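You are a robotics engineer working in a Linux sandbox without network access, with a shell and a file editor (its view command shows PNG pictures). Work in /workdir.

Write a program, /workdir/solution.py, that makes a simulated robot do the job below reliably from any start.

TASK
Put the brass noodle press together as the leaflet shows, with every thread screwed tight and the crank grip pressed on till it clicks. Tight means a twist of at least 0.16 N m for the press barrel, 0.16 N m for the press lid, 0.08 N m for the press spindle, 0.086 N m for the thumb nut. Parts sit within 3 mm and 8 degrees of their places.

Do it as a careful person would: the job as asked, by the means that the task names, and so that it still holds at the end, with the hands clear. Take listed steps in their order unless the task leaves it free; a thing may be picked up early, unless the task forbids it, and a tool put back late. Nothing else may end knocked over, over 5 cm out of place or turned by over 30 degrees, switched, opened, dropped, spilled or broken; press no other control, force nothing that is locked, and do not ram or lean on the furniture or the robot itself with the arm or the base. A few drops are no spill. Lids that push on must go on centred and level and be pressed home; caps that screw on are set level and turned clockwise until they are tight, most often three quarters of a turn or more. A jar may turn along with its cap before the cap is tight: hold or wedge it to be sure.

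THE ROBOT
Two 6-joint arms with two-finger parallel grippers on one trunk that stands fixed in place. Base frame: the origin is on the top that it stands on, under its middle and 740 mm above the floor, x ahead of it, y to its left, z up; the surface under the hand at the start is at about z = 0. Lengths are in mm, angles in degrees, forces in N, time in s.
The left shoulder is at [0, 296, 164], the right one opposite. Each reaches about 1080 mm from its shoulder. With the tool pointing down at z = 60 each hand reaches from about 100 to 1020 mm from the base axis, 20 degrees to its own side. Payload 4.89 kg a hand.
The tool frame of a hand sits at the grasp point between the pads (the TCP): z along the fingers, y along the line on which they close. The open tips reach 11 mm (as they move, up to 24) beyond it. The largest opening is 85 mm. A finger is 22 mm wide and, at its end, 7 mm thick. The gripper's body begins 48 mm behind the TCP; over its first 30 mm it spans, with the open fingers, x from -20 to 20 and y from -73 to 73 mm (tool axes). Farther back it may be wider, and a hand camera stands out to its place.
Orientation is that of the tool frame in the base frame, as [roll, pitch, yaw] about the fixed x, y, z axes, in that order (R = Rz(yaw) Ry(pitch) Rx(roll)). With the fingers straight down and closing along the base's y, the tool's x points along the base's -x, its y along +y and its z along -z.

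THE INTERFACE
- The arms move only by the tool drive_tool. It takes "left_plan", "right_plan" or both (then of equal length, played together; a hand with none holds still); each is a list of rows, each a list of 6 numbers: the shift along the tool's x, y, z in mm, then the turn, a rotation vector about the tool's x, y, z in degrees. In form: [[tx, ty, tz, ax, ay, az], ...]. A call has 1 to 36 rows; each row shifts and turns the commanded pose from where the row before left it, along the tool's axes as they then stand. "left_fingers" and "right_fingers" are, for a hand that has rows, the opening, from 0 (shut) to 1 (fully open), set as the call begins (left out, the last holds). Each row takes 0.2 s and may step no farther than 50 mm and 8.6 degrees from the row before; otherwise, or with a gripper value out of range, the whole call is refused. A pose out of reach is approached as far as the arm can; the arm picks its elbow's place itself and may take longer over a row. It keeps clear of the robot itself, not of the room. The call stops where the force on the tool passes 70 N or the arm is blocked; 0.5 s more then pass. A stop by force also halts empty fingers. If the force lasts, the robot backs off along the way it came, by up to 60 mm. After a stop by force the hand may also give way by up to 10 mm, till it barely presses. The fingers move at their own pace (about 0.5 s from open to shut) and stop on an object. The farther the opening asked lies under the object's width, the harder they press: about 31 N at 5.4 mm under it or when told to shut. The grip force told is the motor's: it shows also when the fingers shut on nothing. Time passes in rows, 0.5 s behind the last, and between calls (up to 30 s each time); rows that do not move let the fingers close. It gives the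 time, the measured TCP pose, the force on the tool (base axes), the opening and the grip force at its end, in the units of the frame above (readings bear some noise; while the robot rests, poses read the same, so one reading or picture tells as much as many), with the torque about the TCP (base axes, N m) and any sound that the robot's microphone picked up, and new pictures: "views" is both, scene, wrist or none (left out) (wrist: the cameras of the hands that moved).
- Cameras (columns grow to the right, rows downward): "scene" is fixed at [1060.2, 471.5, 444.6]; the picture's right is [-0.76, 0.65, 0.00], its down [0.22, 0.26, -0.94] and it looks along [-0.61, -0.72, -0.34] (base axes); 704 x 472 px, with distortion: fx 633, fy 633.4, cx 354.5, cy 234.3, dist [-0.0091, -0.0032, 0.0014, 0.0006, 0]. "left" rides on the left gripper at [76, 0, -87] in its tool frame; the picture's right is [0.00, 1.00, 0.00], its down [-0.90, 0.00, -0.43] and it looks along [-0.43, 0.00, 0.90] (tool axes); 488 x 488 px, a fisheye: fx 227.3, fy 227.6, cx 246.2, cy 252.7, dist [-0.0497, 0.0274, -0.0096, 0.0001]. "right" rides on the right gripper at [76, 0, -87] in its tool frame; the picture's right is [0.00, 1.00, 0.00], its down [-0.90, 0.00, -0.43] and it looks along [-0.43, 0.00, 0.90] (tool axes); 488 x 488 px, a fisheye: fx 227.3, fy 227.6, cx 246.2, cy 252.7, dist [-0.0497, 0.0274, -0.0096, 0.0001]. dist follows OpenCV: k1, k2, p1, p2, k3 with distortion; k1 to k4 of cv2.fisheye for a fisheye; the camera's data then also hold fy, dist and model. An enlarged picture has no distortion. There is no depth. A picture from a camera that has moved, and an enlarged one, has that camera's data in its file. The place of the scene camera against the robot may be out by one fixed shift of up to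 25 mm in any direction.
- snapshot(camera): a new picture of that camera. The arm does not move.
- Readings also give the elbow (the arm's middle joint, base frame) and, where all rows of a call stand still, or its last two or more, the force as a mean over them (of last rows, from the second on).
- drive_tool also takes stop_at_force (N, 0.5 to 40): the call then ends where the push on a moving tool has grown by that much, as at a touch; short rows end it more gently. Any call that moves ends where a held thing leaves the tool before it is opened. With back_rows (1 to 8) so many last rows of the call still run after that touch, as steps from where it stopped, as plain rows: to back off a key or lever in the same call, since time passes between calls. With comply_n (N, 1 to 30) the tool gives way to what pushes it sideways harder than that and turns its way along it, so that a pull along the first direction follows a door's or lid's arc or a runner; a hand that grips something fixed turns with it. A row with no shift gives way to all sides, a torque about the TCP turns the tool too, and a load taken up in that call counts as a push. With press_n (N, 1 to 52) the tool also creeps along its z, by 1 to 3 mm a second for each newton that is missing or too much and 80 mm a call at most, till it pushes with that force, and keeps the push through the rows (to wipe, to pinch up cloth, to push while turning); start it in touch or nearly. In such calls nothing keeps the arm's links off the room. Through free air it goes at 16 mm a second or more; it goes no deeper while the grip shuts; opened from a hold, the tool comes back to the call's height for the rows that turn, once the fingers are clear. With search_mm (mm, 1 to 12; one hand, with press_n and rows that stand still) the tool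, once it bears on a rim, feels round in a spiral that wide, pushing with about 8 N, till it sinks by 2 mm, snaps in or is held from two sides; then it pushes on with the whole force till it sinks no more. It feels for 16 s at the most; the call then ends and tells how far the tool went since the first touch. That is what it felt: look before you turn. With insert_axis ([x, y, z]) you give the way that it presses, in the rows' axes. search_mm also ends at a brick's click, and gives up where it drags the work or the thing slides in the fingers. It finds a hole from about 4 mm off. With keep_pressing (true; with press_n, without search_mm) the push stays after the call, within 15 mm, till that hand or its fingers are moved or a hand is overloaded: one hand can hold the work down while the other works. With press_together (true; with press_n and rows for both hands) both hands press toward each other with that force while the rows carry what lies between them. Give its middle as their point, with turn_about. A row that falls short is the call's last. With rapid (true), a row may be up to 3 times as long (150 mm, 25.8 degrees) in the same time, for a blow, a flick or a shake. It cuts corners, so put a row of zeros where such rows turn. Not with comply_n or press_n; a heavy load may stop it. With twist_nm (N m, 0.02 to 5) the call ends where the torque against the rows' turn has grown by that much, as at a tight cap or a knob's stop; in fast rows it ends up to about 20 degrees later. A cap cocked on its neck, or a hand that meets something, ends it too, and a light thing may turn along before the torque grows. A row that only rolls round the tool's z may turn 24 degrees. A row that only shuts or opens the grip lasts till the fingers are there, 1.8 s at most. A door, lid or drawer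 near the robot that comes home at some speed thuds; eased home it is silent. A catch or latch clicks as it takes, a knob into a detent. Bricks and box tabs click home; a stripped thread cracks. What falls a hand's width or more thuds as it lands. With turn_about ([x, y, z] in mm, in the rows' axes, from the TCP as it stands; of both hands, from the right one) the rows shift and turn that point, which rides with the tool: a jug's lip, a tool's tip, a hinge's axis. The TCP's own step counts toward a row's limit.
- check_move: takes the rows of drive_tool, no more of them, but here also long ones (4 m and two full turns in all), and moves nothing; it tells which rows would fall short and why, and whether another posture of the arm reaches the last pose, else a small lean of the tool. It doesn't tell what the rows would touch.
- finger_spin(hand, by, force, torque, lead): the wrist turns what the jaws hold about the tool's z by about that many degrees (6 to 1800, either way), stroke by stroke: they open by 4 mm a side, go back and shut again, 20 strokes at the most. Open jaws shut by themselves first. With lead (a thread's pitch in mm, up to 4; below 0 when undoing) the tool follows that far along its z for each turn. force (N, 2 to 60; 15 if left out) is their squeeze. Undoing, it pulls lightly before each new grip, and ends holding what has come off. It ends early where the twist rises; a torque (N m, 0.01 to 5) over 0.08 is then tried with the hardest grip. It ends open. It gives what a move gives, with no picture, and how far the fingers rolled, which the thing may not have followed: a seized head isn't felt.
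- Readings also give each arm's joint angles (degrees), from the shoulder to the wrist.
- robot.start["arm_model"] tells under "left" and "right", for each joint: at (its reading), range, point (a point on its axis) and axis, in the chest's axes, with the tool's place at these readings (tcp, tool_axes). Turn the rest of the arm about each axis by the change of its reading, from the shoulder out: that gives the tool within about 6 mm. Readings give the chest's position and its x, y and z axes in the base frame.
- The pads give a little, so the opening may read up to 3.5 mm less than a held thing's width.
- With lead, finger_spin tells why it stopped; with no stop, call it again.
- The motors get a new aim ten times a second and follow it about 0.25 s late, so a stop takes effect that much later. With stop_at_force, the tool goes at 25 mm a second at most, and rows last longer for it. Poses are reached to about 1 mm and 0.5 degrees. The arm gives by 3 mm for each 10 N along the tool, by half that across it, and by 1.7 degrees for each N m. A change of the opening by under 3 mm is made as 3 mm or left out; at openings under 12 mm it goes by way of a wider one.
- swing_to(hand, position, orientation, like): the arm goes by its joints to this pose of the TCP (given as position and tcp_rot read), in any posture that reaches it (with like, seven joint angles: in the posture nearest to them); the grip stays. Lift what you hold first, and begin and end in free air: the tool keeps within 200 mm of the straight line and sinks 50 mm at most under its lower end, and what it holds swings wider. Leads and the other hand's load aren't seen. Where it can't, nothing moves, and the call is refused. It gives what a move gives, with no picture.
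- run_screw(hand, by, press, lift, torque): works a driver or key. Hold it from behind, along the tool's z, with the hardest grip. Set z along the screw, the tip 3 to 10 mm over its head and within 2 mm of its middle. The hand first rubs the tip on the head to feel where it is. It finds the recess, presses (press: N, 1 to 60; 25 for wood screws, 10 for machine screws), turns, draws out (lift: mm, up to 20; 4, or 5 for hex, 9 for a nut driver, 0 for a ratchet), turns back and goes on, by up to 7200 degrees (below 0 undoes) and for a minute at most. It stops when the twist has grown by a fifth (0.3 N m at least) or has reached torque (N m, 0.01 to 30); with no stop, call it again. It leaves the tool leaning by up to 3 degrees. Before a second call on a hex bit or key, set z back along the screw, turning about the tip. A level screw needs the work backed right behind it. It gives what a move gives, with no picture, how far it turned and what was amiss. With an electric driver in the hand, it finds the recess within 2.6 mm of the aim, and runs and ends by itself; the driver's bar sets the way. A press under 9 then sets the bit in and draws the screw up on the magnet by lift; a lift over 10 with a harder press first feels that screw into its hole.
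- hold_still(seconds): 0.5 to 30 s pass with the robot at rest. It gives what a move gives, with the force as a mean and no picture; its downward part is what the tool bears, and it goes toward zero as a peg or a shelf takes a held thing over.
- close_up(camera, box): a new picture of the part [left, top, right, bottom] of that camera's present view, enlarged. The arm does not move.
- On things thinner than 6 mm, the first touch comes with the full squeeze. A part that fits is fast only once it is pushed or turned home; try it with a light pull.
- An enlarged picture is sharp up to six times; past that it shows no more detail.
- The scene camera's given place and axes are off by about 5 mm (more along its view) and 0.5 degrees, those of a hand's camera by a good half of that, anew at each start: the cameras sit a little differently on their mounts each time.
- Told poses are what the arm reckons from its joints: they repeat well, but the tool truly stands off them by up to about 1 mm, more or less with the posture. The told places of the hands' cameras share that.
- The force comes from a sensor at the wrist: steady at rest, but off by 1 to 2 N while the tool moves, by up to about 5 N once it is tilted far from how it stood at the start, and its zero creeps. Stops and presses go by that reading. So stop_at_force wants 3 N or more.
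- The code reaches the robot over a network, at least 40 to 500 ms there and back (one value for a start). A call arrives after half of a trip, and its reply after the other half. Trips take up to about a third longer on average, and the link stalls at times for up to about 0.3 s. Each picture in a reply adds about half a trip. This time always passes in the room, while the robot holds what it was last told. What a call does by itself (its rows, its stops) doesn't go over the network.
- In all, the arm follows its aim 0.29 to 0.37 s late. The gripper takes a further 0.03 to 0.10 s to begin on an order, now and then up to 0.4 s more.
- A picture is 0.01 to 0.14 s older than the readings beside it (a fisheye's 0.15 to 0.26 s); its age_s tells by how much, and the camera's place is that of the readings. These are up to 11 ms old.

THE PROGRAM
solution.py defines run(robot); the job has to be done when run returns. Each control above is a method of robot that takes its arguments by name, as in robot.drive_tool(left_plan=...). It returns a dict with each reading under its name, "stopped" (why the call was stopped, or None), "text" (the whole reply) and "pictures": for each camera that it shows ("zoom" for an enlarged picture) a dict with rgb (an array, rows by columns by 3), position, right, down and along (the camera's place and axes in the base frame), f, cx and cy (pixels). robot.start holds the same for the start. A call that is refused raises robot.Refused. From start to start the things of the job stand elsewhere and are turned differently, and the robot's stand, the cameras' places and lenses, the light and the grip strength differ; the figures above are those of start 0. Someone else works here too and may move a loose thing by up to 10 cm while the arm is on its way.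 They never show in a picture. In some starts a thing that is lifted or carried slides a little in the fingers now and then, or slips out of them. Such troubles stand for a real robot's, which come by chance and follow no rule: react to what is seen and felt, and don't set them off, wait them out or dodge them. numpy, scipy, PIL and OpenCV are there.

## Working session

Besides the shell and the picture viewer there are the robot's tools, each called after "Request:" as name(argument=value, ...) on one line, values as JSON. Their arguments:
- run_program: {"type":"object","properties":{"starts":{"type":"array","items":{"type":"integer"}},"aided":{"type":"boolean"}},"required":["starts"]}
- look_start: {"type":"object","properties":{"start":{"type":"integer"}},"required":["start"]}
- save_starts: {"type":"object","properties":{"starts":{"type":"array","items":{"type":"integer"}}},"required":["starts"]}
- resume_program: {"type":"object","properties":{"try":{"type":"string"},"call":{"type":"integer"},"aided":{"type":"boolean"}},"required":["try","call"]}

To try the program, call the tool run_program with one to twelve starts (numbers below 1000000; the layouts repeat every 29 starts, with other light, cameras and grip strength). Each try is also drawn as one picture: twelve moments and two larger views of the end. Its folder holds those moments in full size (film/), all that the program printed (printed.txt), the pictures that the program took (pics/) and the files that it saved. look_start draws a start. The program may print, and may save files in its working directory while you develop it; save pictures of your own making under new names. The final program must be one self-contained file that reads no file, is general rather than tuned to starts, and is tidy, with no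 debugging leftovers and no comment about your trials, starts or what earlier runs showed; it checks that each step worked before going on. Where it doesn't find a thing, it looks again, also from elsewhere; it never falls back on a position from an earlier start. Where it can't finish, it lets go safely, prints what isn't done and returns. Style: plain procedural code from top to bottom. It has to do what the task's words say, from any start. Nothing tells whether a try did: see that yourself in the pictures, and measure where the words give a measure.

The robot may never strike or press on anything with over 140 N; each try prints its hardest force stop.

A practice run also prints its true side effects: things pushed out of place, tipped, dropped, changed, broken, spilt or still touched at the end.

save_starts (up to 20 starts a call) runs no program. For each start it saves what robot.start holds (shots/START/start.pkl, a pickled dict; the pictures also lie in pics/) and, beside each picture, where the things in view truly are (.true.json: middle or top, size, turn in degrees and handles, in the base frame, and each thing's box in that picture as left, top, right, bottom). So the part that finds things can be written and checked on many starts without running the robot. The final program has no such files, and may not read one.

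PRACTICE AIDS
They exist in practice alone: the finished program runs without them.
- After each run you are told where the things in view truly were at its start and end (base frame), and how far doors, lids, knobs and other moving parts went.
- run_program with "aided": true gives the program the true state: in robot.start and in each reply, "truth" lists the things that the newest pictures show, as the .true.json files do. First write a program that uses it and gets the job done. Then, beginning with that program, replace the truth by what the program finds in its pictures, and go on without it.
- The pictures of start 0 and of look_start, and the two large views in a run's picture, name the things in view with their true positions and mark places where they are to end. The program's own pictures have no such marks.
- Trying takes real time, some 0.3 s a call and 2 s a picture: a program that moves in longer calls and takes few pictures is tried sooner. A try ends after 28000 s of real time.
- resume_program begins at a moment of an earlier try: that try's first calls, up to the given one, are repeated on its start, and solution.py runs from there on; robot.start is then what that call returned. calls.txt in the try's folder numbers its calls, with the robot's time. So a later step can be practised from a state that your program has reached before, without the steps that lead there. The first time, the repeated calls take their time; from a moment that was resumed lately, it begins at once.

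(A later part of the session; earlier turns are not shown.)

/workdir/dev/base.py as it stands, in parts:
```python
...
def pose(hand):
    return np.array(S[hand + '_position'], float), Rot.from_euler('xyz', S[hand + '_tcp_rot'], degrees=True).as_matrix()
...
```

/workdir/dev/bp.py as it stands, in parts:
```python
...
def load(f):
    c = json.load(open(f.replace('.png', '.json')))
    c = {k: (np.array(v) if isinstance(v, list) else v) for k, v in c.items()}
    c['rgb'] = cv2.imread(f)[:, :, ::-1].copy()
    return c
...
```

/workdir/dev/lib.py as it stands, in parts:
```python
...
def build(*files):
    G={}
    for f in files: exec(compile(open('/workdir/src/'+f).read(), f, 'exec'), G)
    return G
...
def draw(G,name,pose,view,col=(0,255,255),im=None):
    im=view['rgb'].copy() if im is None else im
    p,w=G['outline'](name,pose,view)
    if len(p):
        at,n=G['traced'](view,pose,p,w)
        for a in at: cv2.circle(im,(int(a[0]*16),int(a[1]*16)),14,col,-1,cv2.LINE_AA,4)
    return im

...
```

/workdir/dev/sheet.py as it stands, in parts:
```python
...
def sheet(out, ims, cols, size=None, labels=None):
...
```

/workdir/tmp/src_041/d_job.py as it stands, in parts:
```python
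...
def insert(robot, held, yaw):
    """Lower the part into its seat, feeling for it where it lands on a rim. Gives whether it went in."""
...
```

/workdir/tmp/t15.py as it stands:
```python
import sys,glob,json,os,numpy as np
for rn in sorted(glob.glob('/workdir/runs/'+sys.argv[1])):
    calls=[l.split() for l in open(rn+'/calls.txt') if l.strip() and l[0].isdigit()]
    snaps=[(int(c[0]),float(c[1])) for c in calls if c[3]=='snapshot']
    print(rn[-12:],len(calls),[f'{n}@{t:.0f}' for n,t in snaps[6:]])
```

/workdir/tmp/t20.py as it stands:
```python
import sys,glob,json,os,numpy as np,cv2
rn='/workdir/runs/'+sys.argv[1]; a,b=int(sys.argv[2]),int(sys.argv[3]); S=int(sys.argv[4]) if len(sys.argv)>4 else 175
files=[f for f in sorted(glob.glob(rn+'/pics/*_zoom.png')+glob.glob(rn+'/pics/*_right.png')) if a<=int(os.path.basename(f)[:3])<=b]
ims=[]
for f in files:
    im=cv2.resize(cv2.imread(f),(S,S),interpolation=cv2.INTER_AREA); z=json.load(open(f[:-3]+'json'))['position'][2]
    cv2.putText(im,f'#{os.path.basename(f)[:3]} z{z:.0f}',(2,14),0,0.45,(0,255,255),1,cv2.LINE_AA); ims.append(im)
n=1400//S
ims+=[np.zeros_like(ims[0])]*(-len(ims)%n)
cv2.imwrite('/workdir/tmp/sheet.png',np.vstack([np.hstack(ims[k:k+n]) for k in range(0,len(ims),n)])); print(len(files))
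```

Request:
run_program(starts=[124,125,126,127,128,129,130,131,132,133,134,141])

```text
start 124: the program ran to its end; ended at 623 s after 346 calls; force stops 0; side effects: none; picture: runs/041_start124/film.png
truly, at the start (base frame, mm): noodle die middle [430.0, -156.0, 20.0], turned -148.0 degrees; press piston middle [447.0, -321.0, 42.0], turned -22.0 degrees; press crank middle [635.0, 31.0, 36.0], turned 90.0 degrees; press barrel middle [689.0, -124.0, 55.0], turned 48.0 degrees; press lid middle [450.0, -465.0, 26.0], turned 167.0 degrees; press spindle middle [526.0, 207.0, 30.0], turned -174.0 degrees; thumb nut middle [573.0, 79.0, 20.0], turned 6.0 degrees; crank grip middle [518.0, 49.0, 32.0], turned 74.0 degrees; press stand middle [565.0, -160.0, 40.0], turned 90.0 degrees; tambi press work board middle [555.0, -160.0, 20.0], turned 90.0 degrees; tambi press leaflet middle [257.0, -106.0, 133.0], turned 90.0 degrees; maize cup middle [280.0, -680.0, 168.0], turned -90.0 degrees
truly, at the end (base frame, mm): noodle die middle [565.0, -160.0, 70.0], turned -153.0 degrees; press piston middle [565.0, -160.0, 108.0], turned -4.0 degrees; press crank middle [565.0, -129.0, 194.0], turned 90.0 degrees; press barrel middle [565.0, -160.0, 105.0], turned 25.0 degrees; press lid middle [565.0, -160.0, 151.0], turned -3.0 degrees; press spindle middle [565.0, -160.0, 170.0], turned -90.0 degrees; thumb nut middle [565.0, -160.0, 196.0], turned 66.0 degrees; crank grip middle [565.0, -97.0, 208.0], turned 60.0 degrees; press stand middle [565.0, -160.0, 40.0], turned 90.0 degrees; tambi press work board middle [555.0, -160.0, 20.0], turned 90.0 degrees; tambi press leaflet middle [257.0, -106.0, 133.0], turned 90.0 degrees
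The press is assembled.

start 125: the program ran to its end; ended at 521 s after 299 calls; force stops 0; side effects: none; picture: runs/041_start125/film.png
truly, at the start (base frame, mm): noodle die middle [438.0, -401.0, 20.0], turned -55.0 degrees; press piston middle [619.0, -491.0, 42.0], turned -172.0 degrees; press crank middle [635.0, 31.0, 36.0], turned 90.0 degrees; press barrel middle [710.0, -91.0, 55.0], turned 87.0 degrees; press lid middle [637.0, -388.0, 26.0], turned -5.0 degrees; press spindle middle [686.0, 119.0, 42.0], turned 128.0 degrees; thumb nut middle [583.0, 30.0, 20.0], turned -55.0 degrees; crank grip middle [615.0, 104.0, 32.0], turned 84.0 degrees; press stand middle [565.0, -160.0, 40.0], turned 90.0 degrees; tambi press work board middle [555.0, -160.0, 20.0], turned 90.0 degrees; maize cup middle [280.0, -680.0, 168.0], turned -90.0 degrees; tambi press leaflet middle [236.0, -108.0, 133.0], turned 98.0 degrees
truly, at the end (base frame, mm): noodle die middle [565.0, -159.0, 70.0], turned -23.0 degrees; press piston middle [566.0, -159.0, 108.0], turned -137.0 degrees; press crank middle [566.0, -128.0, 194.0], turned 88.0 degrees; press barrel middle [566.0, -160.0, 105.0], turned 61.0 degrees; press lid middle [566.0, -160.0, 151.0], turned 177.0 degrees; press spindle middle [566.0, -160.0, 170.0], turned 179.0 degrees; thumb nut middle [566.0, -160.0, 196.0], turned 43.0 degrees; crank grip middle [567.0, -96.0, 208.0], turned 70.0 degrees; press stand middle [566.0, -160.0, 40.0], turned 90.0 degrees; tambi press work board middle [555.0, -160.0, 20.0], turned 90.0 degrees; tambi press leaflet middle [236.0, -108.0, 133.0], turned 98.0 degrees
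The press is assembled.

start 126: the program ran to its end; ended at 776 s after 417 calls; force stops 0; side effects: none; picture: runs/041_start126/film.png
truly, at the start (base frame, mm): noodle die middle [433.0, -559.0, 20.0], turned 159.0 degrees; press piston middle [484.0, -356.0, 42.0], turned -137.0 degrees; press crank middle [585.0, -19.0, 36.0], turned 90.0 degrees; press barrel middle [665.0, -365.0, 55.0], turned -51.0 degrees; press lid middle [374.0, -327.0, 26.0], turned -109.0 degrees; press spindle middle [509.0, 105.0, 42.0], turned -87.0 degrees; thumb nut middle [531.0, -34.0, 20.0], turned -171.0 degrees; crank grip middle [485.0, 51.0, 32.0], turned 5.0 degrees; tambi press leaflet middle [210.0, -163.0, 133.0], turned 93.0 degrees; press stand middle [515.0, -210.0, 40.0], turned 90.0 degrees; tambi press work board middle [505.0, -210.0, 20.0], turned 90.0 degrees; maize cup middle [230.0, -730.0, 168.0], turned -90.0 degrees
truly, at the end (base frame, mm): noodle die middle [516.0, -209.0, 70.0], turned 133.0 degrees; press piston middle [516.0, -209.0, 108.0], turned -119.0 degrees; press crank middle [517.0, -178.0, 194.0], turned 88.0 degrees; press barrel middle [516.0, -209.0, 105.0], turned -58.0 degrees; press lid middle [516.0, -209.0, 151.0], turned 53.0 degrees; press spindle middle [516.0, -209.0, 170.0], turned -1.0 degrees; thumb nut middle [516.0, -209.0, 196.0], turned -88.0 degrees; crank grip middle [518.0, -146.0, 208.0], turned -22.0 degrees; press stand middle [516.0, -209.0, 40.0], turned 90.0 degrees; tambi press work board middle [505.0, -210.0, 20.0], turned 90.0 degrees; tambi press leaflet middle [215.0, -165.0, 133.0], turned 94.0 degrees
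The press is assembled.

start 127: the program ran to its end; ended at 567 s after 319 calls; force stops 0; side effects: none; picture: runs/041_start127/film.png
truly, at the start (base frame, mm): noodle die middle [688.0, -83.0, 20.0], turned -69.0 degrees; press piston middle [614.0, -440.0, 42.0], turned -98.0 degrees; press crank middle [635.0, 31.0, 36.0], turned 90.0 degrees; press barrel middle [423.0, -51.0, 55.0], turned -70.0 degrees; press lid middle [651.0, -290.0, 26.0], turned 45.0 degrees; press spindle middle [415.0, 33.0, 42.0], turned 33.0 degrees; thumb nut middle [508.0, 42.0, 20.0], turned -106.0 degrees; crank grip middle [584.0, 85.0, 32.0], turned 81.0 degrees; press stand middle [565.0, -160.0, 40.0], turned 90.0 degrees; tambi press work board middle [555.0, -160.0, 20.0], turned 90.0 degrees; tambi press leaflet middle [225.0, -160.0, 133.0], turned 90.0 degrees
truly, at the end (base frame, mm): noodle die middle [565.0, -159.0, 70.0], turned -73.0 degrees; press piston middle [565.0, -159.0, 108.0], turned -71.0 degrees; press crank middle [574.0, -130.0, 194.0], turned 73.0 degrees; press barrel middle [565.0, -159.0, 105.0], turned -109.0 degrees; press lid middle [565.0, -159.0, 151.0], turned -144.0 degrees; press spindle middle [565.0, -159.0, 170.0], turned -107.0 degrees; thumb nut middle [565.0, -159.0, 196.0], turned -32.0 degrees; crank grip middle [583.0, -99.0, 208.0], turned 67.0 degrees; press stand middle [565.0, -160.0, 40.0], turned 90.0 degrees; tambi press work board middle [555.0, -160.0, 20.0], turned 90.0 degrees; tambi press leaflet middle [225.0, -160.0, 133.0], turned 90.0 degrees
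The press is assembled.

start 128: the program ran to its end; ended at 583 s after 310 calls; force stops 0; side effects: none; picture: runs/041_start128/film.png
truly, at the start (base frame, mm): noodle die middle [552.0, -184.0, 20.0], turned 46.0 degrees; press piston middle [785.0, -147.0, 42.0], turned 48.0 degrees; press crank middle [427.0, 118.0, 36.0], turned 135.0 degrees; press barrel middle [542.0, 97.0, 55.0], turned -103.0 degrees; press lid middle [689.0, -92.0, 26.0], turned 90.0 degrees; press spindle middle [350.0, -109.0, 42.0], turned -100.0 degrees; thumb nut middle [362.0, 64.0, 20.0], turned 177.0 degrees; crank grip middle [341.0, 13.0, 32.0], turned -165.0 degrees; maize cup middle [679.0, -636.0, 168.0], turned -45.0 degrees; press stand middle [513.0, -67.0, 40.0], turned 135.0 degrees; tambi press leaflet middle [296.0, -326.0, 133.0], turned 130.0 degrees; tambi press work board middle [506.0, -74.0, 20.0], turned 135.0 degrees; bean cup middle [573.0, -742.0, 168.0], turned -45.0 degrees; groundnut cup middle [785.0, -728.0, 168.0], turned -45.0 degrees
truly, at the end (base frame, mm): noodle die middle [512.0, -67.0, 70.0], turned 104.0 degrees; press piston middle [513.0, -67.0, 108.0], turned 65.0 degrees; press crank middle [491.0, -44.0, 194.0], turned 133.0 degrees; press barrel middle [512.0, -67.0, 105.0], turned -141.0 degrees; press lid middle [512.0, -67.0, 151.0], turned -108.0 degrees; press spindle middle [512.0, -67.0, 170.0], turned 44.0 degrees; thumb nut middle [512.0, -67.0, 196.0], turned -53.0 degrees; crank grip middle [468.0, -21.0, 208.0], turned 124.0 degrees; press stand middle [512.0, -67.0, 40.0], turned 135.0 degrees; tambi press work board middle [506.0, -74.0, 20.0], turned 135.0 degrees; tambi press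 leaflet middle [297.0, -325.0, 133.0], turned 130.0 degrees
The press is assembled.

start 129: the program ran to its end; ended at 643 s after 334 calls; force stops 0; side effects: none; picture: runs/041_start129/film.png
truly, at the start (base frame, mm): noodle die middle [679.0, -235.0, 20.0], turned 16.0 degrees; press piston middle [565.0, -408.0, 42.0], turned 79.0 degrees; press crank middle [635.0, 31.0, 36.0], turned 90.0 degrees; press barrel middle [556.0, -489.0, 55.0], turned -110.0 degrees; press lid middle [416.0, -166.0, 26.0], turned 19.0 degrees; press spindle middle [456.0, 1.0, 42.0], turned 126.0 degrees; thumb nut middle [586.0, 30.0, 20.0], turned 11.0 degrees; crank grip middle [558.0, 103.0, 32.0], turned -36.0 degrees; press stand middle [565.0, -160.0, 40.0], turned 90.0 degrees; tambi press work board middle [555.0, -160.0, 20.0], turned 90.0 degrees; tambi press leaflet middle [222.0, -131.0, 133.0], turned 84.0 degrees; maize cup middle [280.0, -680.0, 168.0], turned -90.0 degrees
truly, at the end (base frame, mm): noodle die middle [565.0, -160.0, 70.0], turned 32.0 degrees; press piston middle [565.0, -161.0, 108.0], turned 99.0 degrees; press crank middle [565.0, -129.0, 194.0], turned 89.0 degrees; press barrel middle [565.0, -160.0, 105.0], turned -108.0 degrees; press lid middle [565.0, -160.0, 151.0], turned 173.0 degrees; press spindle middle [565.0, -160.0, 170.0], turned -90.0 degrees; thumb nut middle [565.0, -160.0, 196.0], turned 111.0 degrees; crank grip middle [566.0, -97.0, 208.0], turned -123.0 degrees; press stand middle [565.0, -160.0, 40.0], turned 90.0 degrees; tambi press work board middle [555.0, -160.0, 20.0], turned 90.0 degrees; tambi press leaflet middle [222.0, -131.0, 133.0], turned 84.0 degrees
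The press is assembled.

start 130: the program ran to its end; ended at 561 s after 322 calls; force stops 0; side effects: none; picture: runs/041_start130/film.png
truly, at the start (base frame, mm): noodle die middle [390.0, -112.0, 20.0], turned 159.0 degrees; press piston middle [577.0, -457.0, 42.0], turned -152.0 degrees; press crank middle [585.0, 31.0, 36.0], turned 90.0 degrees; press barrel middle [362.0, -203.0, 55.0], turned -103.0 degrees; press lid middle [498.0, -369.0, 26.0], turned -174.0 degrees; press spindle middle [662.0, -110.0, 42.0], turned -166.0 degrees; thumb nut middle [527.0, 71.0, 20.0], turned 10.0 degrees; crank grip middle [543.0, 1.0, 32.0], turned 69.0 degrees; press stand middle [515.0, -160.0, 40.0], turned 90.0 degrees; tambi press work board middle [505.0, -160.0, 20.0], turned 90.0 degrees; tambi press leaflet middle [185.0, -106.0, 133.0], turned 95.0 degrees; maize cup middle [230.0, -680.0, 168.0], turned -90.0 degrees
truly, at the end (base frame, mm): noodle die middle [515.0, -160.0, 70.0], turned 148.0 degrees; press piston middle [515.0, -160.0, 108.0], turned -134.0 degrees; press crank middle [516.0, -129.0, 194.0], turned 87.0 degrees; press barrel middle [515.0, -160.0, 105.0], turned -128.0 degrees; press lid middle [515.0, -160.0, 151.0], turned 14.0 degrees; press spindle middle [515.0, -160.0, 170.0], turned -92.0 degrees; thumb nut middle [515.0, -160.0, 196.0], turned 88.0 degrees; crank grip middle [518.0, -96.0, 208.0], turned 62.0 degrees; press stand middle [515.0, -160.0, 40.0], turned 90.0 degrees; tambi press work board middle [505.0, -160.0, 20.0], turned 90.0 degrees; tambi press leaflet middle [186.0, -106.0, 133.0], turned 95.0 degrees
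The press is assembled.

start 131: the program ran to its end; ended at 510 s after 311 calls; force stops 0; side effects: none; picture: runs/041_start131/film.png
truly, at the start (base frame, mm): noodle die middle [561.0, -34.0, 20.0], turned 49.0 degrees; press piston middle [702.0, -109.0, 42.0], turned -99.0 degrees; press crank middle [635.0, 31.0, 36.0], turned 90.0 degrees; press barrel middle [412.0, -256.0, 55.0], turned 19.0 degrees; press lid middle [596.0, -427.0, 26.0], turned 44.0 degrees; press spindle middle [482.0, 81.0, 42.0], turned 89.0 degrees; thumb nut middle [535.0, 60.0, 20.0], turned 90.0 degrees; crank grip middle [597.0, 65.0, 32.0], turned -36.0 degrees; press stand middle [565.0, -160.0, 40.0], turned 90.0 degrees; tambi press work board middle [555.0, -160.0, 20.0], turned 90.0 degrees; maize cup middle [280.0, -680.0, 168.0], turned -90.0 degrees
truly, at the end (base frame, mm): noodle die middle [565.0, -160.0, 70.0], turned 7.0 degrees; press piston middle [565.0, -160.0, 108.0], turned -100.0 degrees; press crank middle [565.0, -128.0, 194.0], turned 89.0 degrees; press barrel middle [565.0, -160.0, 105.0], turned 4.0 degrees; press lid middle [565.0, -160.0, 151.0], turned -131.0 degrees; press spindle middle [565.0, -160.0, 170.0], turned 180.0 degrees; thumb nut middle [565.0, -160.0, 196.0], turned 169.0 degrees; crank grip middle [565.0, -96.0, 208.0], turned -47.0 degrees; press stand middle [565.0, -160.0, 40.0], turned 90.0 degrees; tambi press work board middle [555.0, -160.0, 20.0], turned 90.0 degrees; tambi press leaflet middle [222.0, -134.0, 133.0], turned 95.0 degrees
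The press is assembled.

start 132: the program ran to its end; ended at 530 s after 302 calls; force stops 0; side effects: none; picture: runs/041_start132/film.png
truly, at the start (base frame, mm): noodle die middle [600.0, -276.0, 20.0], turned -2.0 degrees; press piston middle [688.0, -391.0, 42.0], turned -64.0 degrees; press crank middle [635.0, 31.0, 36.0], turned 90.0 degrees; press barrel middle [693.0, -99.0, 55.0], turned 124.0 degrees; press lid middle [685.0, -201.0, 26.0], turned 100.0 degrees; press spindle middle [532.0, -46.0, 42.0], turned 167.0 degrees; thumb nut middle [564.0, 41.0, 20.0], turned -85.0 degrees; crank grip middle [504.0, 111.0, 32.0], turned 16.0 degrees; press stand middle [565.0, -160.0, 40.0], turned 90.0 degrees; tambi press work board middle [555.0, -160.0, 20.0], turned 90.0 degrees; tambi press leaflet middle [218.0, -136.0, 133.0], turned 87.0 degrees; maize cup middle [280.0, -680.0, 168.0], turned -90.0 degrees
truly, at the end (base frame, mm): noodle die middle [566.0, -159.0, 70.0], turned 70.0 degrees; press piston middle [566.0, -159.0, 108.0], turned -44.0 degrees; press crank middle [565.0, -128.0, 194.0], turned 90.0 degrees; press barrel middle [566.0, -160.0, 105.0], turned 99.0 degrees; press lid middle [566.0, -160.0, 151.0], turned -113.0 degrees; press spindle middle [566.0, -160.0, 170.0], turned -90.0 degrees; thumb nut middle [566.0, -160.0, 196.0], turned 45.0 degrees; crank grip middle [565.0, -96.0, 208.0], turned -3.0 degrees; press stand middle [566.0, -160.0, 40.0], turned 90.0 degrees; tambi press work board middle [555.0, -160.0, 20.0], turned 90.0 degrees; tambi press leaflet middle [220.0, -136.0, 133.0], turned 87.0 degrees
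The press is assembled.

start 133: the program ran to its end; ended at 577 s after 301 calls; force stops 0; side effects: none; picture: runs/041_start133/film.png
truly, at the start (base frame, mm): noodle die middle [437.0, -213.0, 20.0], turned 38.0 degrees; press piston middle [697.0, -422.0, 42.0], turned 135.0 degrees; press crank middle [635.0, 31.0, 36.0], turned 90.0 degrees; press barrel middle [435.0, -367.0, 55.0], turned 8.0 degrees; press lid middle [535.0, -339.0, 26.0], turned -155.0 degrees; press spindle middle [696.0, -144.0, 42.0], turned -6.0 degrees; thumb nut middle [545.0, 14.0, 20.0], turned 126.0 degrees; crank grip middle [613.0, 119.0, 32.0], turned 111.0 degrees; maize cup middle [280.0, -680.0, 168.0], turned -90.0 degrees; press stand middle [565.0, -160.0, 40.0], turned 90.0 degrees; tambi press work board middle [555.0, -160.0, 20.0], turned 90.0 degrees; groundnut cup middle [290.0, -820.0, 168.0], turned -90.0 degrees
truly, at the end (base frame, mm): noodle die middle [565.0, -159.0, 70.0], turned 41.0 degrees; press piston middle [565.0, -159.0, 108.0], turned 160.0 degrees; press crank middle [566.0, -128.0, 194.0], turned 87.0 degrees; press barrel middle [565.0, -159.0, 105.0], turned 11.0 degrees; press lid middle [565.0, -159.0, 151.0], turned 21.0 degrees; press spindle middle [565.0, -159.0, 170.0], turned 88.0 degrees; thumb nut middle [565.0, -159.0, 196.0], turned -168.0 degrees; crank grip middle [568.0, -96.0, 208.0], turned 96.0 degrees; press stand middle [565.0, -159.0, 40.0], turned 90.0 degrees; tambi press work board middle [555.0, -160.0, 20.0], turned 90.0 degrees; tambi press leaflet middle [223.0, -103.0, 133.0], turned 101.0 degrees
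The press is assembled.

start 134: the program ran to its end; ended at 821 s after 378 calls; force stops 0; side effects: none; picture: runs/041_start134/film.png
truly, at the start (base frame, mm): noodle die middle [682.0, -112.0, 20.0], turned 39.0 degrees; press piston middle [387.0, -261.0, 42.0], turned -7.0 degrees; press crank middle [635.0, 31.0, 36.0], turned 90.0 degrees; press barrel middle [643.0, -365.0, 55.0], turned 146.0 degrees; press lid middle [603.0, -463.0, 26.0], turned -13.0 degrees; press spindle middle [616.0, 140.0, 42.0], turned -117.0 degrees; thumb nut middle [550.0, 99.0, 20.0], turned -92.0 degrees; crank grip middle [544.0, 9.0, 32.0], turned -165.0 degrees; press stand middle [565.0, -160.0, 40.0], turned 90.0 degrees; tambi press work board middle [555.0, -160.0, 20.0], turned 90.0 degrees; tambi press leaflet middle [211.0, -127.0, 133.0], turned 88.0 degrees; maize cup middle [280.0, -680.0, 168.0], turned -90.0 degrees
truly, at the end (base frame, mm): noodle die middle [566.0, -159.0, 70.0], turned 55.0 degrees; press piston middle [566.0, -159.0, 108.0], turned 2.0 degrees; press crank middle [567.0, -129.0, 194.0], turned 86.0 degrees; press barrel middle [566.0, -160.0, 105.0], turned 142.0 degrees; press lid middle [566.0, -160.0, 151.0], turned 158.0 degrees; press spindle middle [566.0, -160.0, 170.0], turned -3.0 degrees; thumb nut middle [566.0, -160.0, 196.0], turned -74.0 degrees; crank grip middle [570.0, -96.0, 208.0], turned -161.0 degrees; press stand middle [566.0, -160.0, 40.0], turned 90.0 degrees; tambi press work board middle [555.0, -160.0, 20.0], turned 90.0 degrees; tambi press leaflet middle [228.0, -130.0, 133.0], turned 91.0 degrees
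The press is assembled.

start 141: the program ran to its end; ended at 543 s after 306 calls; force stops 0; side effects: none; picture: runs/041_start141/film.png
truly, at the start (base frame, mm): noodle die middle [647.0, -410.0, 20.0], turned 0.0 degrees; press piston middle [472.0, -460.0, 42.0], turned 140.0 degrees; press crank middle [635.0, 31.0, 36.0], turned 90.0 degrees; press barrel middle [518.0, -279.0, 55.0], turned -79.0 degrees; press lid middle [423.0, -152.0, 26.0], turned -65.0 degrees; press spindle middle [719.0, 84.0, 42.0], turned -66.0 degrees; thumb nut middle [567.0, 92.0, 20.0], turned 99.0 degrees; crank grip middle [534.0, 3.0, 32.0], turned 117.0 degrees; press stand middle [565.0, -160.0, 40.0], turned 90.0 degrees; tambi press work board middle [555.0, -160.0, 20.0], turned 90.0 degrees
truly, at the end (base frame, mm): noodle die middle [565.0, -159.0, 70.0], turned 26.0 degrees; press piston middle [566.0, -159.0, 108.0], turned 178.0 degrees; press crank middle [568.0, -128.0, 194.0], turned 86.0 degrees; press barrel middle [566.0, -159.0, 105.0], turned -93.0 degrees; press lid middle [566.0, -159.0, 151.0], turned 87.0 degrees; press spindle middle [566.0, -159.0, 170.0], turned -3.0 degrees; thumb nut middle [566.0, -159.0, 196.0], turned 110.0 degrees; crank grip middle [570.0, -96.0, 208.0], turned 100.0 degrees; press stand middle [566.0, -159.0, 40.0], turned 90.0 degrees; tambi press work board middle [555.0, -160.0, 20.0], turned 90.0 degrees; tambi press leaflet middle [239.0, -120.0, 133.0], turned 93.0 degrees
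The press is assembled.
```

```bash
cd /workdir; python3 tmp/t15.py '041_*' | cut -c1-200; python3 tmp/t20.py 041_start127 170 300 230
```

```text
041_start124 346 ['35@44', '64@82', '66@84', '68@88', '70@93', '250@442', '252@444', '254@448', '256@453']
041_start125 299 ['35@45']
041_start126 417 ['35@42', '47@61', '49@63', '51@68', '53@71', '334@573', '336@575', '338@580', '340@583', '351@622', '353@624', '355@628', '357@631', '373@686', '375@688', '377@692', '379@696']
041_start127 319 ['36@46']
041_start128 310 ['39@57']
041_start129 334 ['35@52']
041_start130 322 ['35@45']
041_start131 311 ['35@41']
041_start132 302 ['35@44']
041_start133 301 ['35@53']
041_start134 378 ['35@59', '136@269', '138@273', '140@277', '142@282']
041_start141 306 ['40@47']
18
```

View /workdir/tmp/sheet.png

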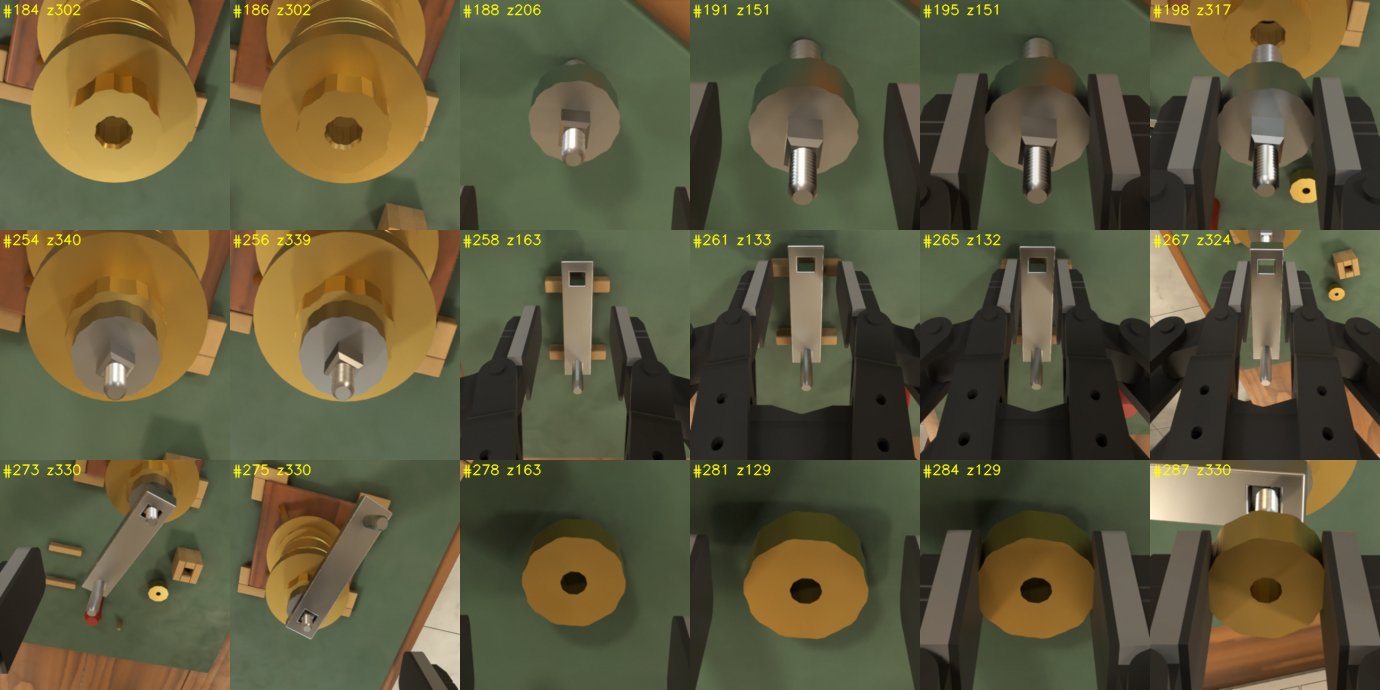

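```bash
cd /workdir; ls tmp | grep -i "leaf" | head; ls pics | head; cat > tmp/t23.py <<'E'
import sys,json; sys.path.insert(0,'/workdir/dev')
from lib import *
G=build(*[f for f in sorted(os.listdir('/workdir/src')) if f.endswith('.py')]); G['log']=lambda *a:None
def view(rn,n):
    f=f'/workdir/runs/{rn}/pics/{n:03d}_zoom'; c=json.load(open(f+'.json')); c['rgb']=cv2.imread(f+'.png')[...,::-1].copy()
    c['position']=np.array(c['position']); c['axes']=G['camera_axes'](c); c['fingers']=None; c['edges']={}
    return c
ims=[]
for n,foot,span in ((188,(415,33,12),[5,5,2,0,0,0]),(191,(415,33,12),[5,5,2,0,0,0]),(195,(415,33,12),[5,5,2,0,0,0]),(198,(565,-159.5,177),[5,5,3,0,0,0]),(254,(565,-159.5,139.6),[5,5,2,0,0,0]),(256,(565,-159.5,139.6),[5,5,2,0,0,0])):
    v=view('041_start127',n); pose,s=G['locate']('spindle',(np.array(foot,float),np.eye(3)),[v],span)
    sq,s2=G['locate']('square',pose,[v],[0.3,0.3,0.3,0,0,45])
    cam=np.degrees(np.arctan2(v['right'][1],v['right'][0]))
    sc=[G['sweep']('square',(pose[0],G['spun'](a)),[v],np.zeros((1,3)),0.4)[0] for a in range(0,90,5)]
    print(n,pose[0].round(1),round(s,2),'square',round(G['yaw_of'](sq[1])%90,1),round(s2,2),'cam',round(cam%90,1),np.round(sc,2))
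    im=draw(G,'square',sq,v); c=G['pixels'](v,sq[0]+[0,0,45]).astype(int); ims.append(cv2.resize(im[max(0,c[1]-90):c[1]+90,max(0,c[0]-90):c[0]+90],(400,400))[...,::-1])
cv2.imwrite('/workdir/tmp/sheet.png',np.vstack([np.hstack(ims[:3]),np.hstack(ims[3:])]))
E
python3 tmp/t23.py
```

```text
188 [416.5  33.9  11.8] 0.68 square 32.3 0.79 cam 38.8 [0.11 0.13 0.17 0.21 0.32 0.54 0.68 0.69 0.57 0.38 0.26 0.2  0.14 0.12
 0.1  0.11 0.12 0.16]
191 [416.7  33.5  12. ] 0.69 square 31.9 0.7 cam 38.9 [0.09 0.1  0.12 0.18 0.3  0.46 0.54 0.51 0.38 0.29 0.22 0.14 0.14 0.13
 0.09 0.07 0.11 0.11]
195 [416.4  33.9  11.8] 0.62 square 31.4 0.71 cam 38.9 [0.1  0.08 0.12 0.19 0.29 0.45 0.59 0.58 0.37 0.28 0.22 0.14 0.13 0.11
 0.1  0.05 0.05 0.06]
198 [ 566.  -155.9  177.4] 0.55 square 1.7 0.73 cam 7.7 [0.61 0.58 0.45 0.37 0.23 0.14 0.1  0.08 0.07 0.06 0.09 0.09 0.11 0.12
 0.15 0.22 0.39 0.54]
254 [ 565.  -156.5  138.5] 0.67 square 72.9 0.66 cam 13.8 [0.31 0.21 0.21 0.18 0.16 0.12 0.13 0.13 0.12 0.15 0.18 0.2  0.26 0.38
 0.54 0.53 0.51 0.45]
256 [ 564.  -160.   139.2] 0.74 square 72.5 0.67 cam 13.8 [0.26 0.21 0.17 0.13 0.12 0.07 0.08 0.09 0.06 0.09 0.12 0.26 0.36 0.49
 0.56 0.58 0.46 0.37]
```

View /workdir/tmp/sheet.png

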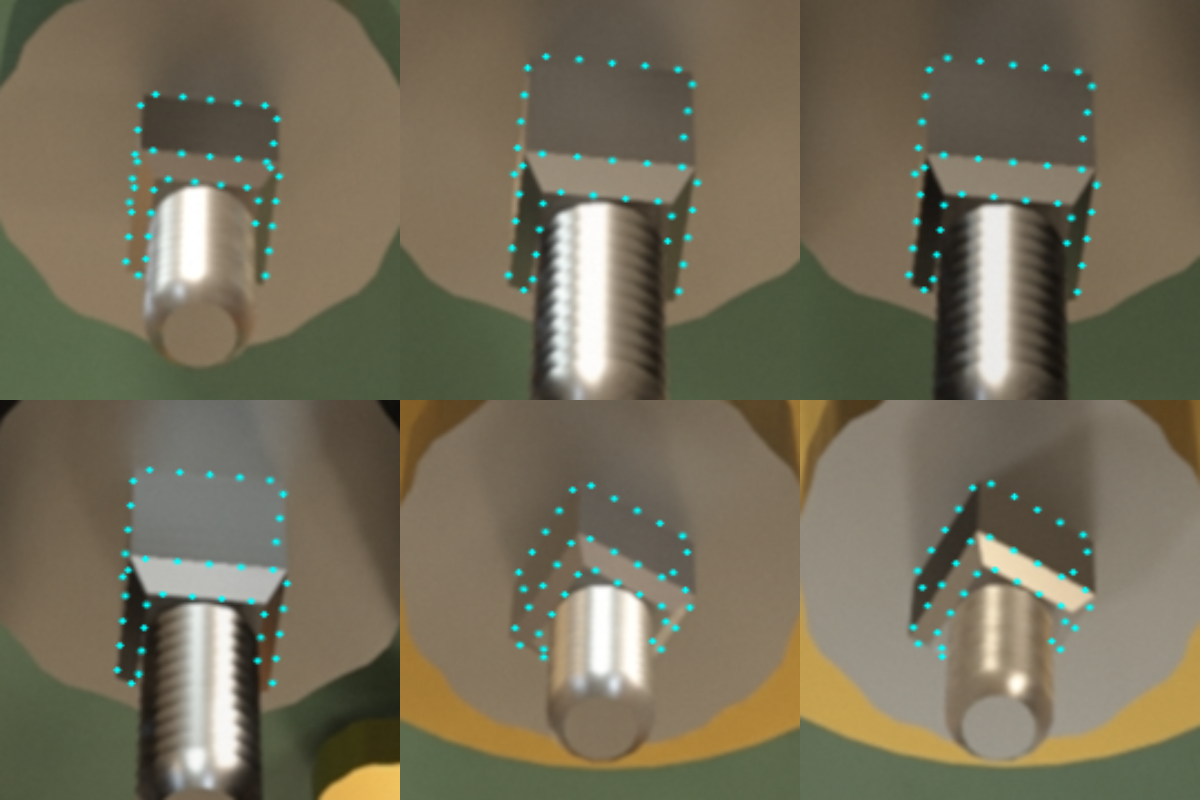

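```bash
cd /workdir && cmp solution.py tmp/final_041.py && echo same && wc -l solution.py && ls && ls -d runs/041* 2>/dev/null | head -20; cat tmp/t16.py; cat tmp/t15.py
```

```text
same
1648 solution.py
dev
pics
runs
shots
solution.py
src
start0
tmp
runs/041_start124
runs/041_start125
runs/041_start126
runs/041_start127
runs/041_start128
runs/041_start129
runs/041_start130
runs/041_start131
runs/041_start132
runs/041_start133
runs/041_start134
runs/041_start141
import sys,glob,json,os,numpy as np,cv2
rows=[]
for rn in sorted(glob.glob('/workdir/runs/'+sys.argv[1])):
    files=sorted(glob.glob(rn+'/pics/*_zoom.png')+glob.glob(rn+'/pics/*_right.png'))
    isn=[f.endswith('right.png') for f in files]; idx=[i for i,s in enumerate(isn) if s][8:]
    ev=[i for i in idx if all(i+k in idx for k in range(4)) and i-1 not in idx]
    for n in ev:
        before=list(range(n-5,n)); after=[n+4,n+5]
        ims=[]
        for i in before+after:
            im=cv2.resize(cv2.imread(files[i]),(200,200),interpolation=cv2.INTER_AREA)
            z=json.load(open(files[i][:-3]+'json'))['position'][2]
            cv2.putText(im,f'{rn[-3:]} #{os.path.basename(files[i])[:3]} z{z:.0f}',(2,14),0,0.45,(0,255,255) if i in before else (255,255,0),1,cv2.LINE_AA)
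            ims.append(im)
        rows.append(np.hstack(ims))
for k in range(0,len(rows),7): cv2.imwrite(f'/workdir/tmp/ev{k//7}.png',np.vstack(rows[k:k+7]))
print(len(rows))
import sys,glob,json,os,numpy as np
for rn in sorted(glob.glob('/workdir/runs/'+sys.argv[1])):
    calls=[l.split() for l in open(rn+'/calls.txt') if l.strip() and l[0].isdigit()]
    snaps=[(int(c[0]),float(c[1])) for c in calls if c[3]=='snapshot']
    print(rn[-12:],len(calls),[f'{n}@{t:.0f}' for n,t in snaps[6:]])
```

```bash
cd /workdir && ls tmp | grep -i -E 'leaf|sheet|ev' ; ls start0/pics
```

```text
ev0.png
ev1.png
sheet.png
000_left.json
000_left.png
000_right.json
000_right.png
000_scene.json
000_scene.png
```

```bash
cd /workdir && rm -f tmp/ev0.png tmp/ev1.png && python3 tmp/t16.py '041_*' && python3 tmp/t15.py '041_*' && ls tmp/*.png | head -80; for d in runs/041_*; do echo "== $d"; cat $d/printed.txt | tail -5; done
```

```text
7
041_start124 346 ['35@44', '64@82', '66@84', '68@88', '70@93', '250@442', '252@444', '254@448', '256@453']
041_start125 299 ['35@45']
041_start126 417 ['35@42', '47@61', '49@63', '51@68', '53@71', '334@573', '336@575', '338@580', '340@583', '351@622', '353@624', '355@628', '357@631', '373@686', '375@688', '377@692', '379@696']
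041_start127 319 ['36@46']
041_start128 310 ['39@57']
041_start129 334 ['35@52']
041_start130 322 ['35@45']
041_start131 311 ['35@41']
041_start132 302 ['35@44']
041_start133 301 ['35@53']
041_start134 378 ['35@59', '136@269', '138@273', '140@277', '142@282']
041_start141 306 ['40@47']
tmp/a.png
tmp/b.png
tmp/bad_die.png
tmp/bad_spindle.png
tmp/c.png
tmp/d.png
tmp/ep.png
tmp/ep1.png
tmp/ev0.png
tmp/s.png
tmp/s_barrel.png
tmp/s_crank.png
tmp/s_lid.png
tmp/s_nut.png
tmp/s_spindle.png
tmp/sheet.png
tmp/st1.png
tmp/st12.png
tmp/st3.png
tmp/st8.png
tmp/sv1.png
tmp/sv12.png
tmp/sv3.png
tmp/sv8.png
== runs/041_start124
The press is assembled.
== runs/041_start125
The press is assembled.
== runs/041_start126
The press is assembled.
== runs/041_start127
The press is assembled.
== runs/041_start128
The press is assembled.
== runs/041_start129
The press is assembled.
== runs/041_start130
The press is assembled.
== runs/041_start131
The press is assembled.
== runs/041_start132
The press is assembled.
== runs/041_start133
The press is assembled.
== runs/041_start134
The press is assembled.
== runs/041_start141
The press is assembled.
```

View /workdir/start0/pics/000_scene.png

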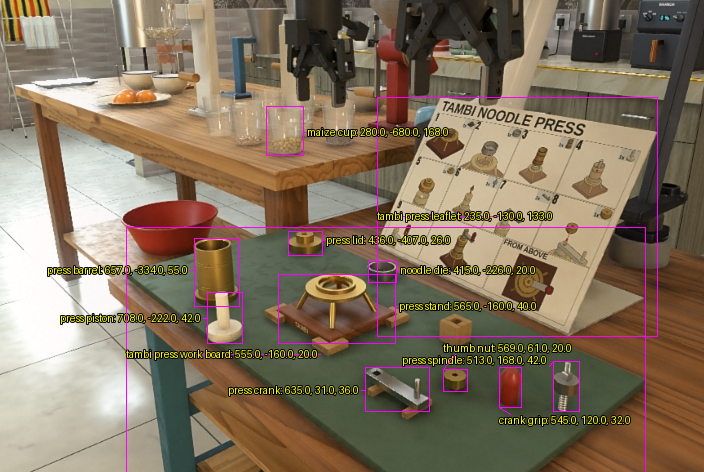

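View /workdir/tmp/ev0.png

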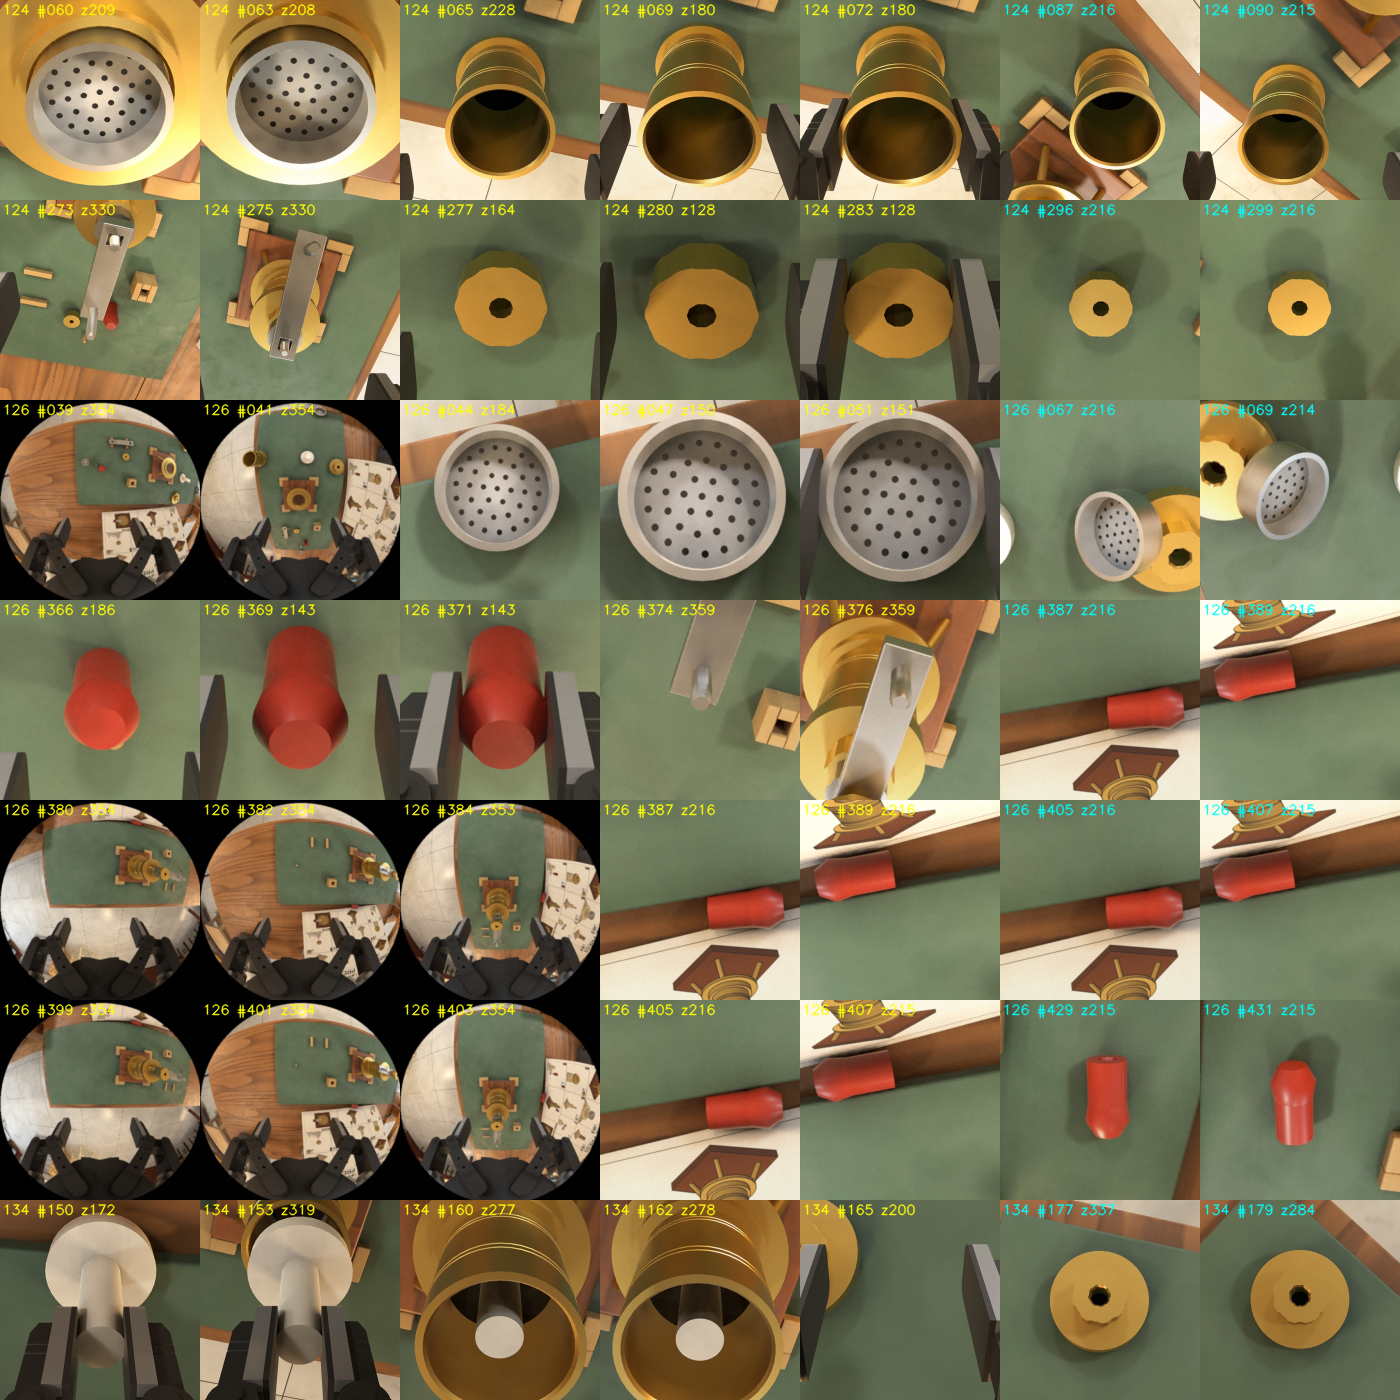

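```bash
cd /workdir && ls runs | head -30; ls runs/001*/pics | head -30; ls pics | head; ls runs/041_start127; sed -n 1,60p solution.py
```

```text
002_start0
004_start0
005_start0
006_start0
007_start0
008_start0
009_start0
010_start0
011_start0
012_start0
013_start1
013_start12
013_start3
013_start8
014_start10
014_start13
014_start18
014_start3
014_start5
015_start1
015_start10
015_start12
015_start13
015_start18
015_start19
015_start2
015_start3
015_start4
015_start5
015_start7
calls.txt
film
film.png
pics
printed.txt
solution.py
"""Assemble the brass noodle press with one arm, guided by its hand camera and its wrist sensor.

Lengths are in mm, angles in degrees. A part's place is the middle of its foot (the crank's: of its square hole).
"""
from itertools import combinations, product

import cv2
import numpy as np
from scipy import ndimage, optimize
from scipy.spatial.transform import Rotation

UP = np.array([0.0, 0.0, 1.0])
BOARD_TOP = 12.0
BOARD_HALF = np.array([360.0, 170.0])
STAND_PLATE = 62.0

ORDER = ['die', 'barrel', 'piston', 'lid', 'spindle', 'crank', 'nut', 'grip']

# width: between the pads; tips, low: height of the finger tips over the foot, upright and tilted;
# belt: (width, height) where it is taken when toppled; bulk: (radius, top) of each tier.
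# Heights of the foot on the press: rim, where it first can touch; stop, where it comes to rest; home, when done.
PARTS = {
    'die': dict(width=46.0, tips=8.0, low=4.0, belt=(46, 10), bulk=[(23, 16)],
                rim=68.0, stop=62.0, home=62.0),
    'barrel': dict(width=54.0, tips=62.0, low=62.0, belt=(54, 44), bulk=[(32, 7), (27.5, 85)],
                   rim=78.0, stop=67.3, home=62.0, pitch=2.0, turns=2.5, twist=0.27),
    'piston': dict(width=16.0, tips=50.0, low=42.0, belt=(16, 40), bulk=[(23, 12), (8, 60.5)],
                   rim=147.0, stop=78.0, home=78.0),
    'lid': dict(width=31.0, tips=17.0, low=16.5, belt=(60, 10), bulk=[(30, 14), (16, 28)],
                rim=147.0, stop=143.3, home=137.4, pitch=2.0, turns=3.0, twist=0.27),
    'spindle': dict(width=25.5, tips=30.0, low=29.0, belt=(26, 33), bulk=[(13, 39.5), (6, 60)],
                    rim=165.0, stop=149.0, home=139.6, pitch=1.5, turns=6.0, twist=0.20),
    'crank': dict(width=18.0, tips=2.5, low=2.5, belt=(7, 21), bulk=[(10, 9)],
                  rim=199.5, stop=179.0, home=179.0),
    'nut': dict(width=25.5, tips=7.0, low=4.0, belt=(26, 11), bulk=[(13, 16)],
                rim=199.5, stop=194.0, home=187.6, pitch=1.0, turns=6.0, twist=0.16),
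    'grip': dict(width=22.6, tips=22.0, low=20.0, belt=(23, 29), bulk=[(11.5, 40)],
                 rim=210.0, stop=188.9, home=188.0),
}
TILTS = (-45, 55)    # how far the hand can tilt close over the board
CRANK_ARM = 64.0
CRANK_REST = 20.0

state = {}      # the newest readings
aim = {}        # the commanded pose of each hand
world = {}      # what has been found: hand, board, leaflet, camera correction
places = {}     # name: (foot, axes) of the stand and of each part, as last seen
fitted = []     # the parts that are on the press


def frame_lines(x0, x1, half, z):
    corners = [(x0, -half, z), (x1, -half, z), (x1, half, z), (x0, half, z)]
    return list(zip(corners, corners[1:] + corners[:1]))


def all_round(shape):
    """A turned shape with the edges that can show from any side: its larger outer corners and its flanks."""
    corners = [(0, shape['profile'][0][1]), *shape['profile'], (0, shape['profile'][-1][1])]
    rings = [b for a, b, c in zip(corners, corners[1:], corners[2:])
             if b[0] > 5 and (b[0] - a[0]) * (c[1] - b[1]) > (b[1] - a[1]) * (c[0] - b[0])]ls: cannot access 'runs/001*/pics': No such file or directory
```

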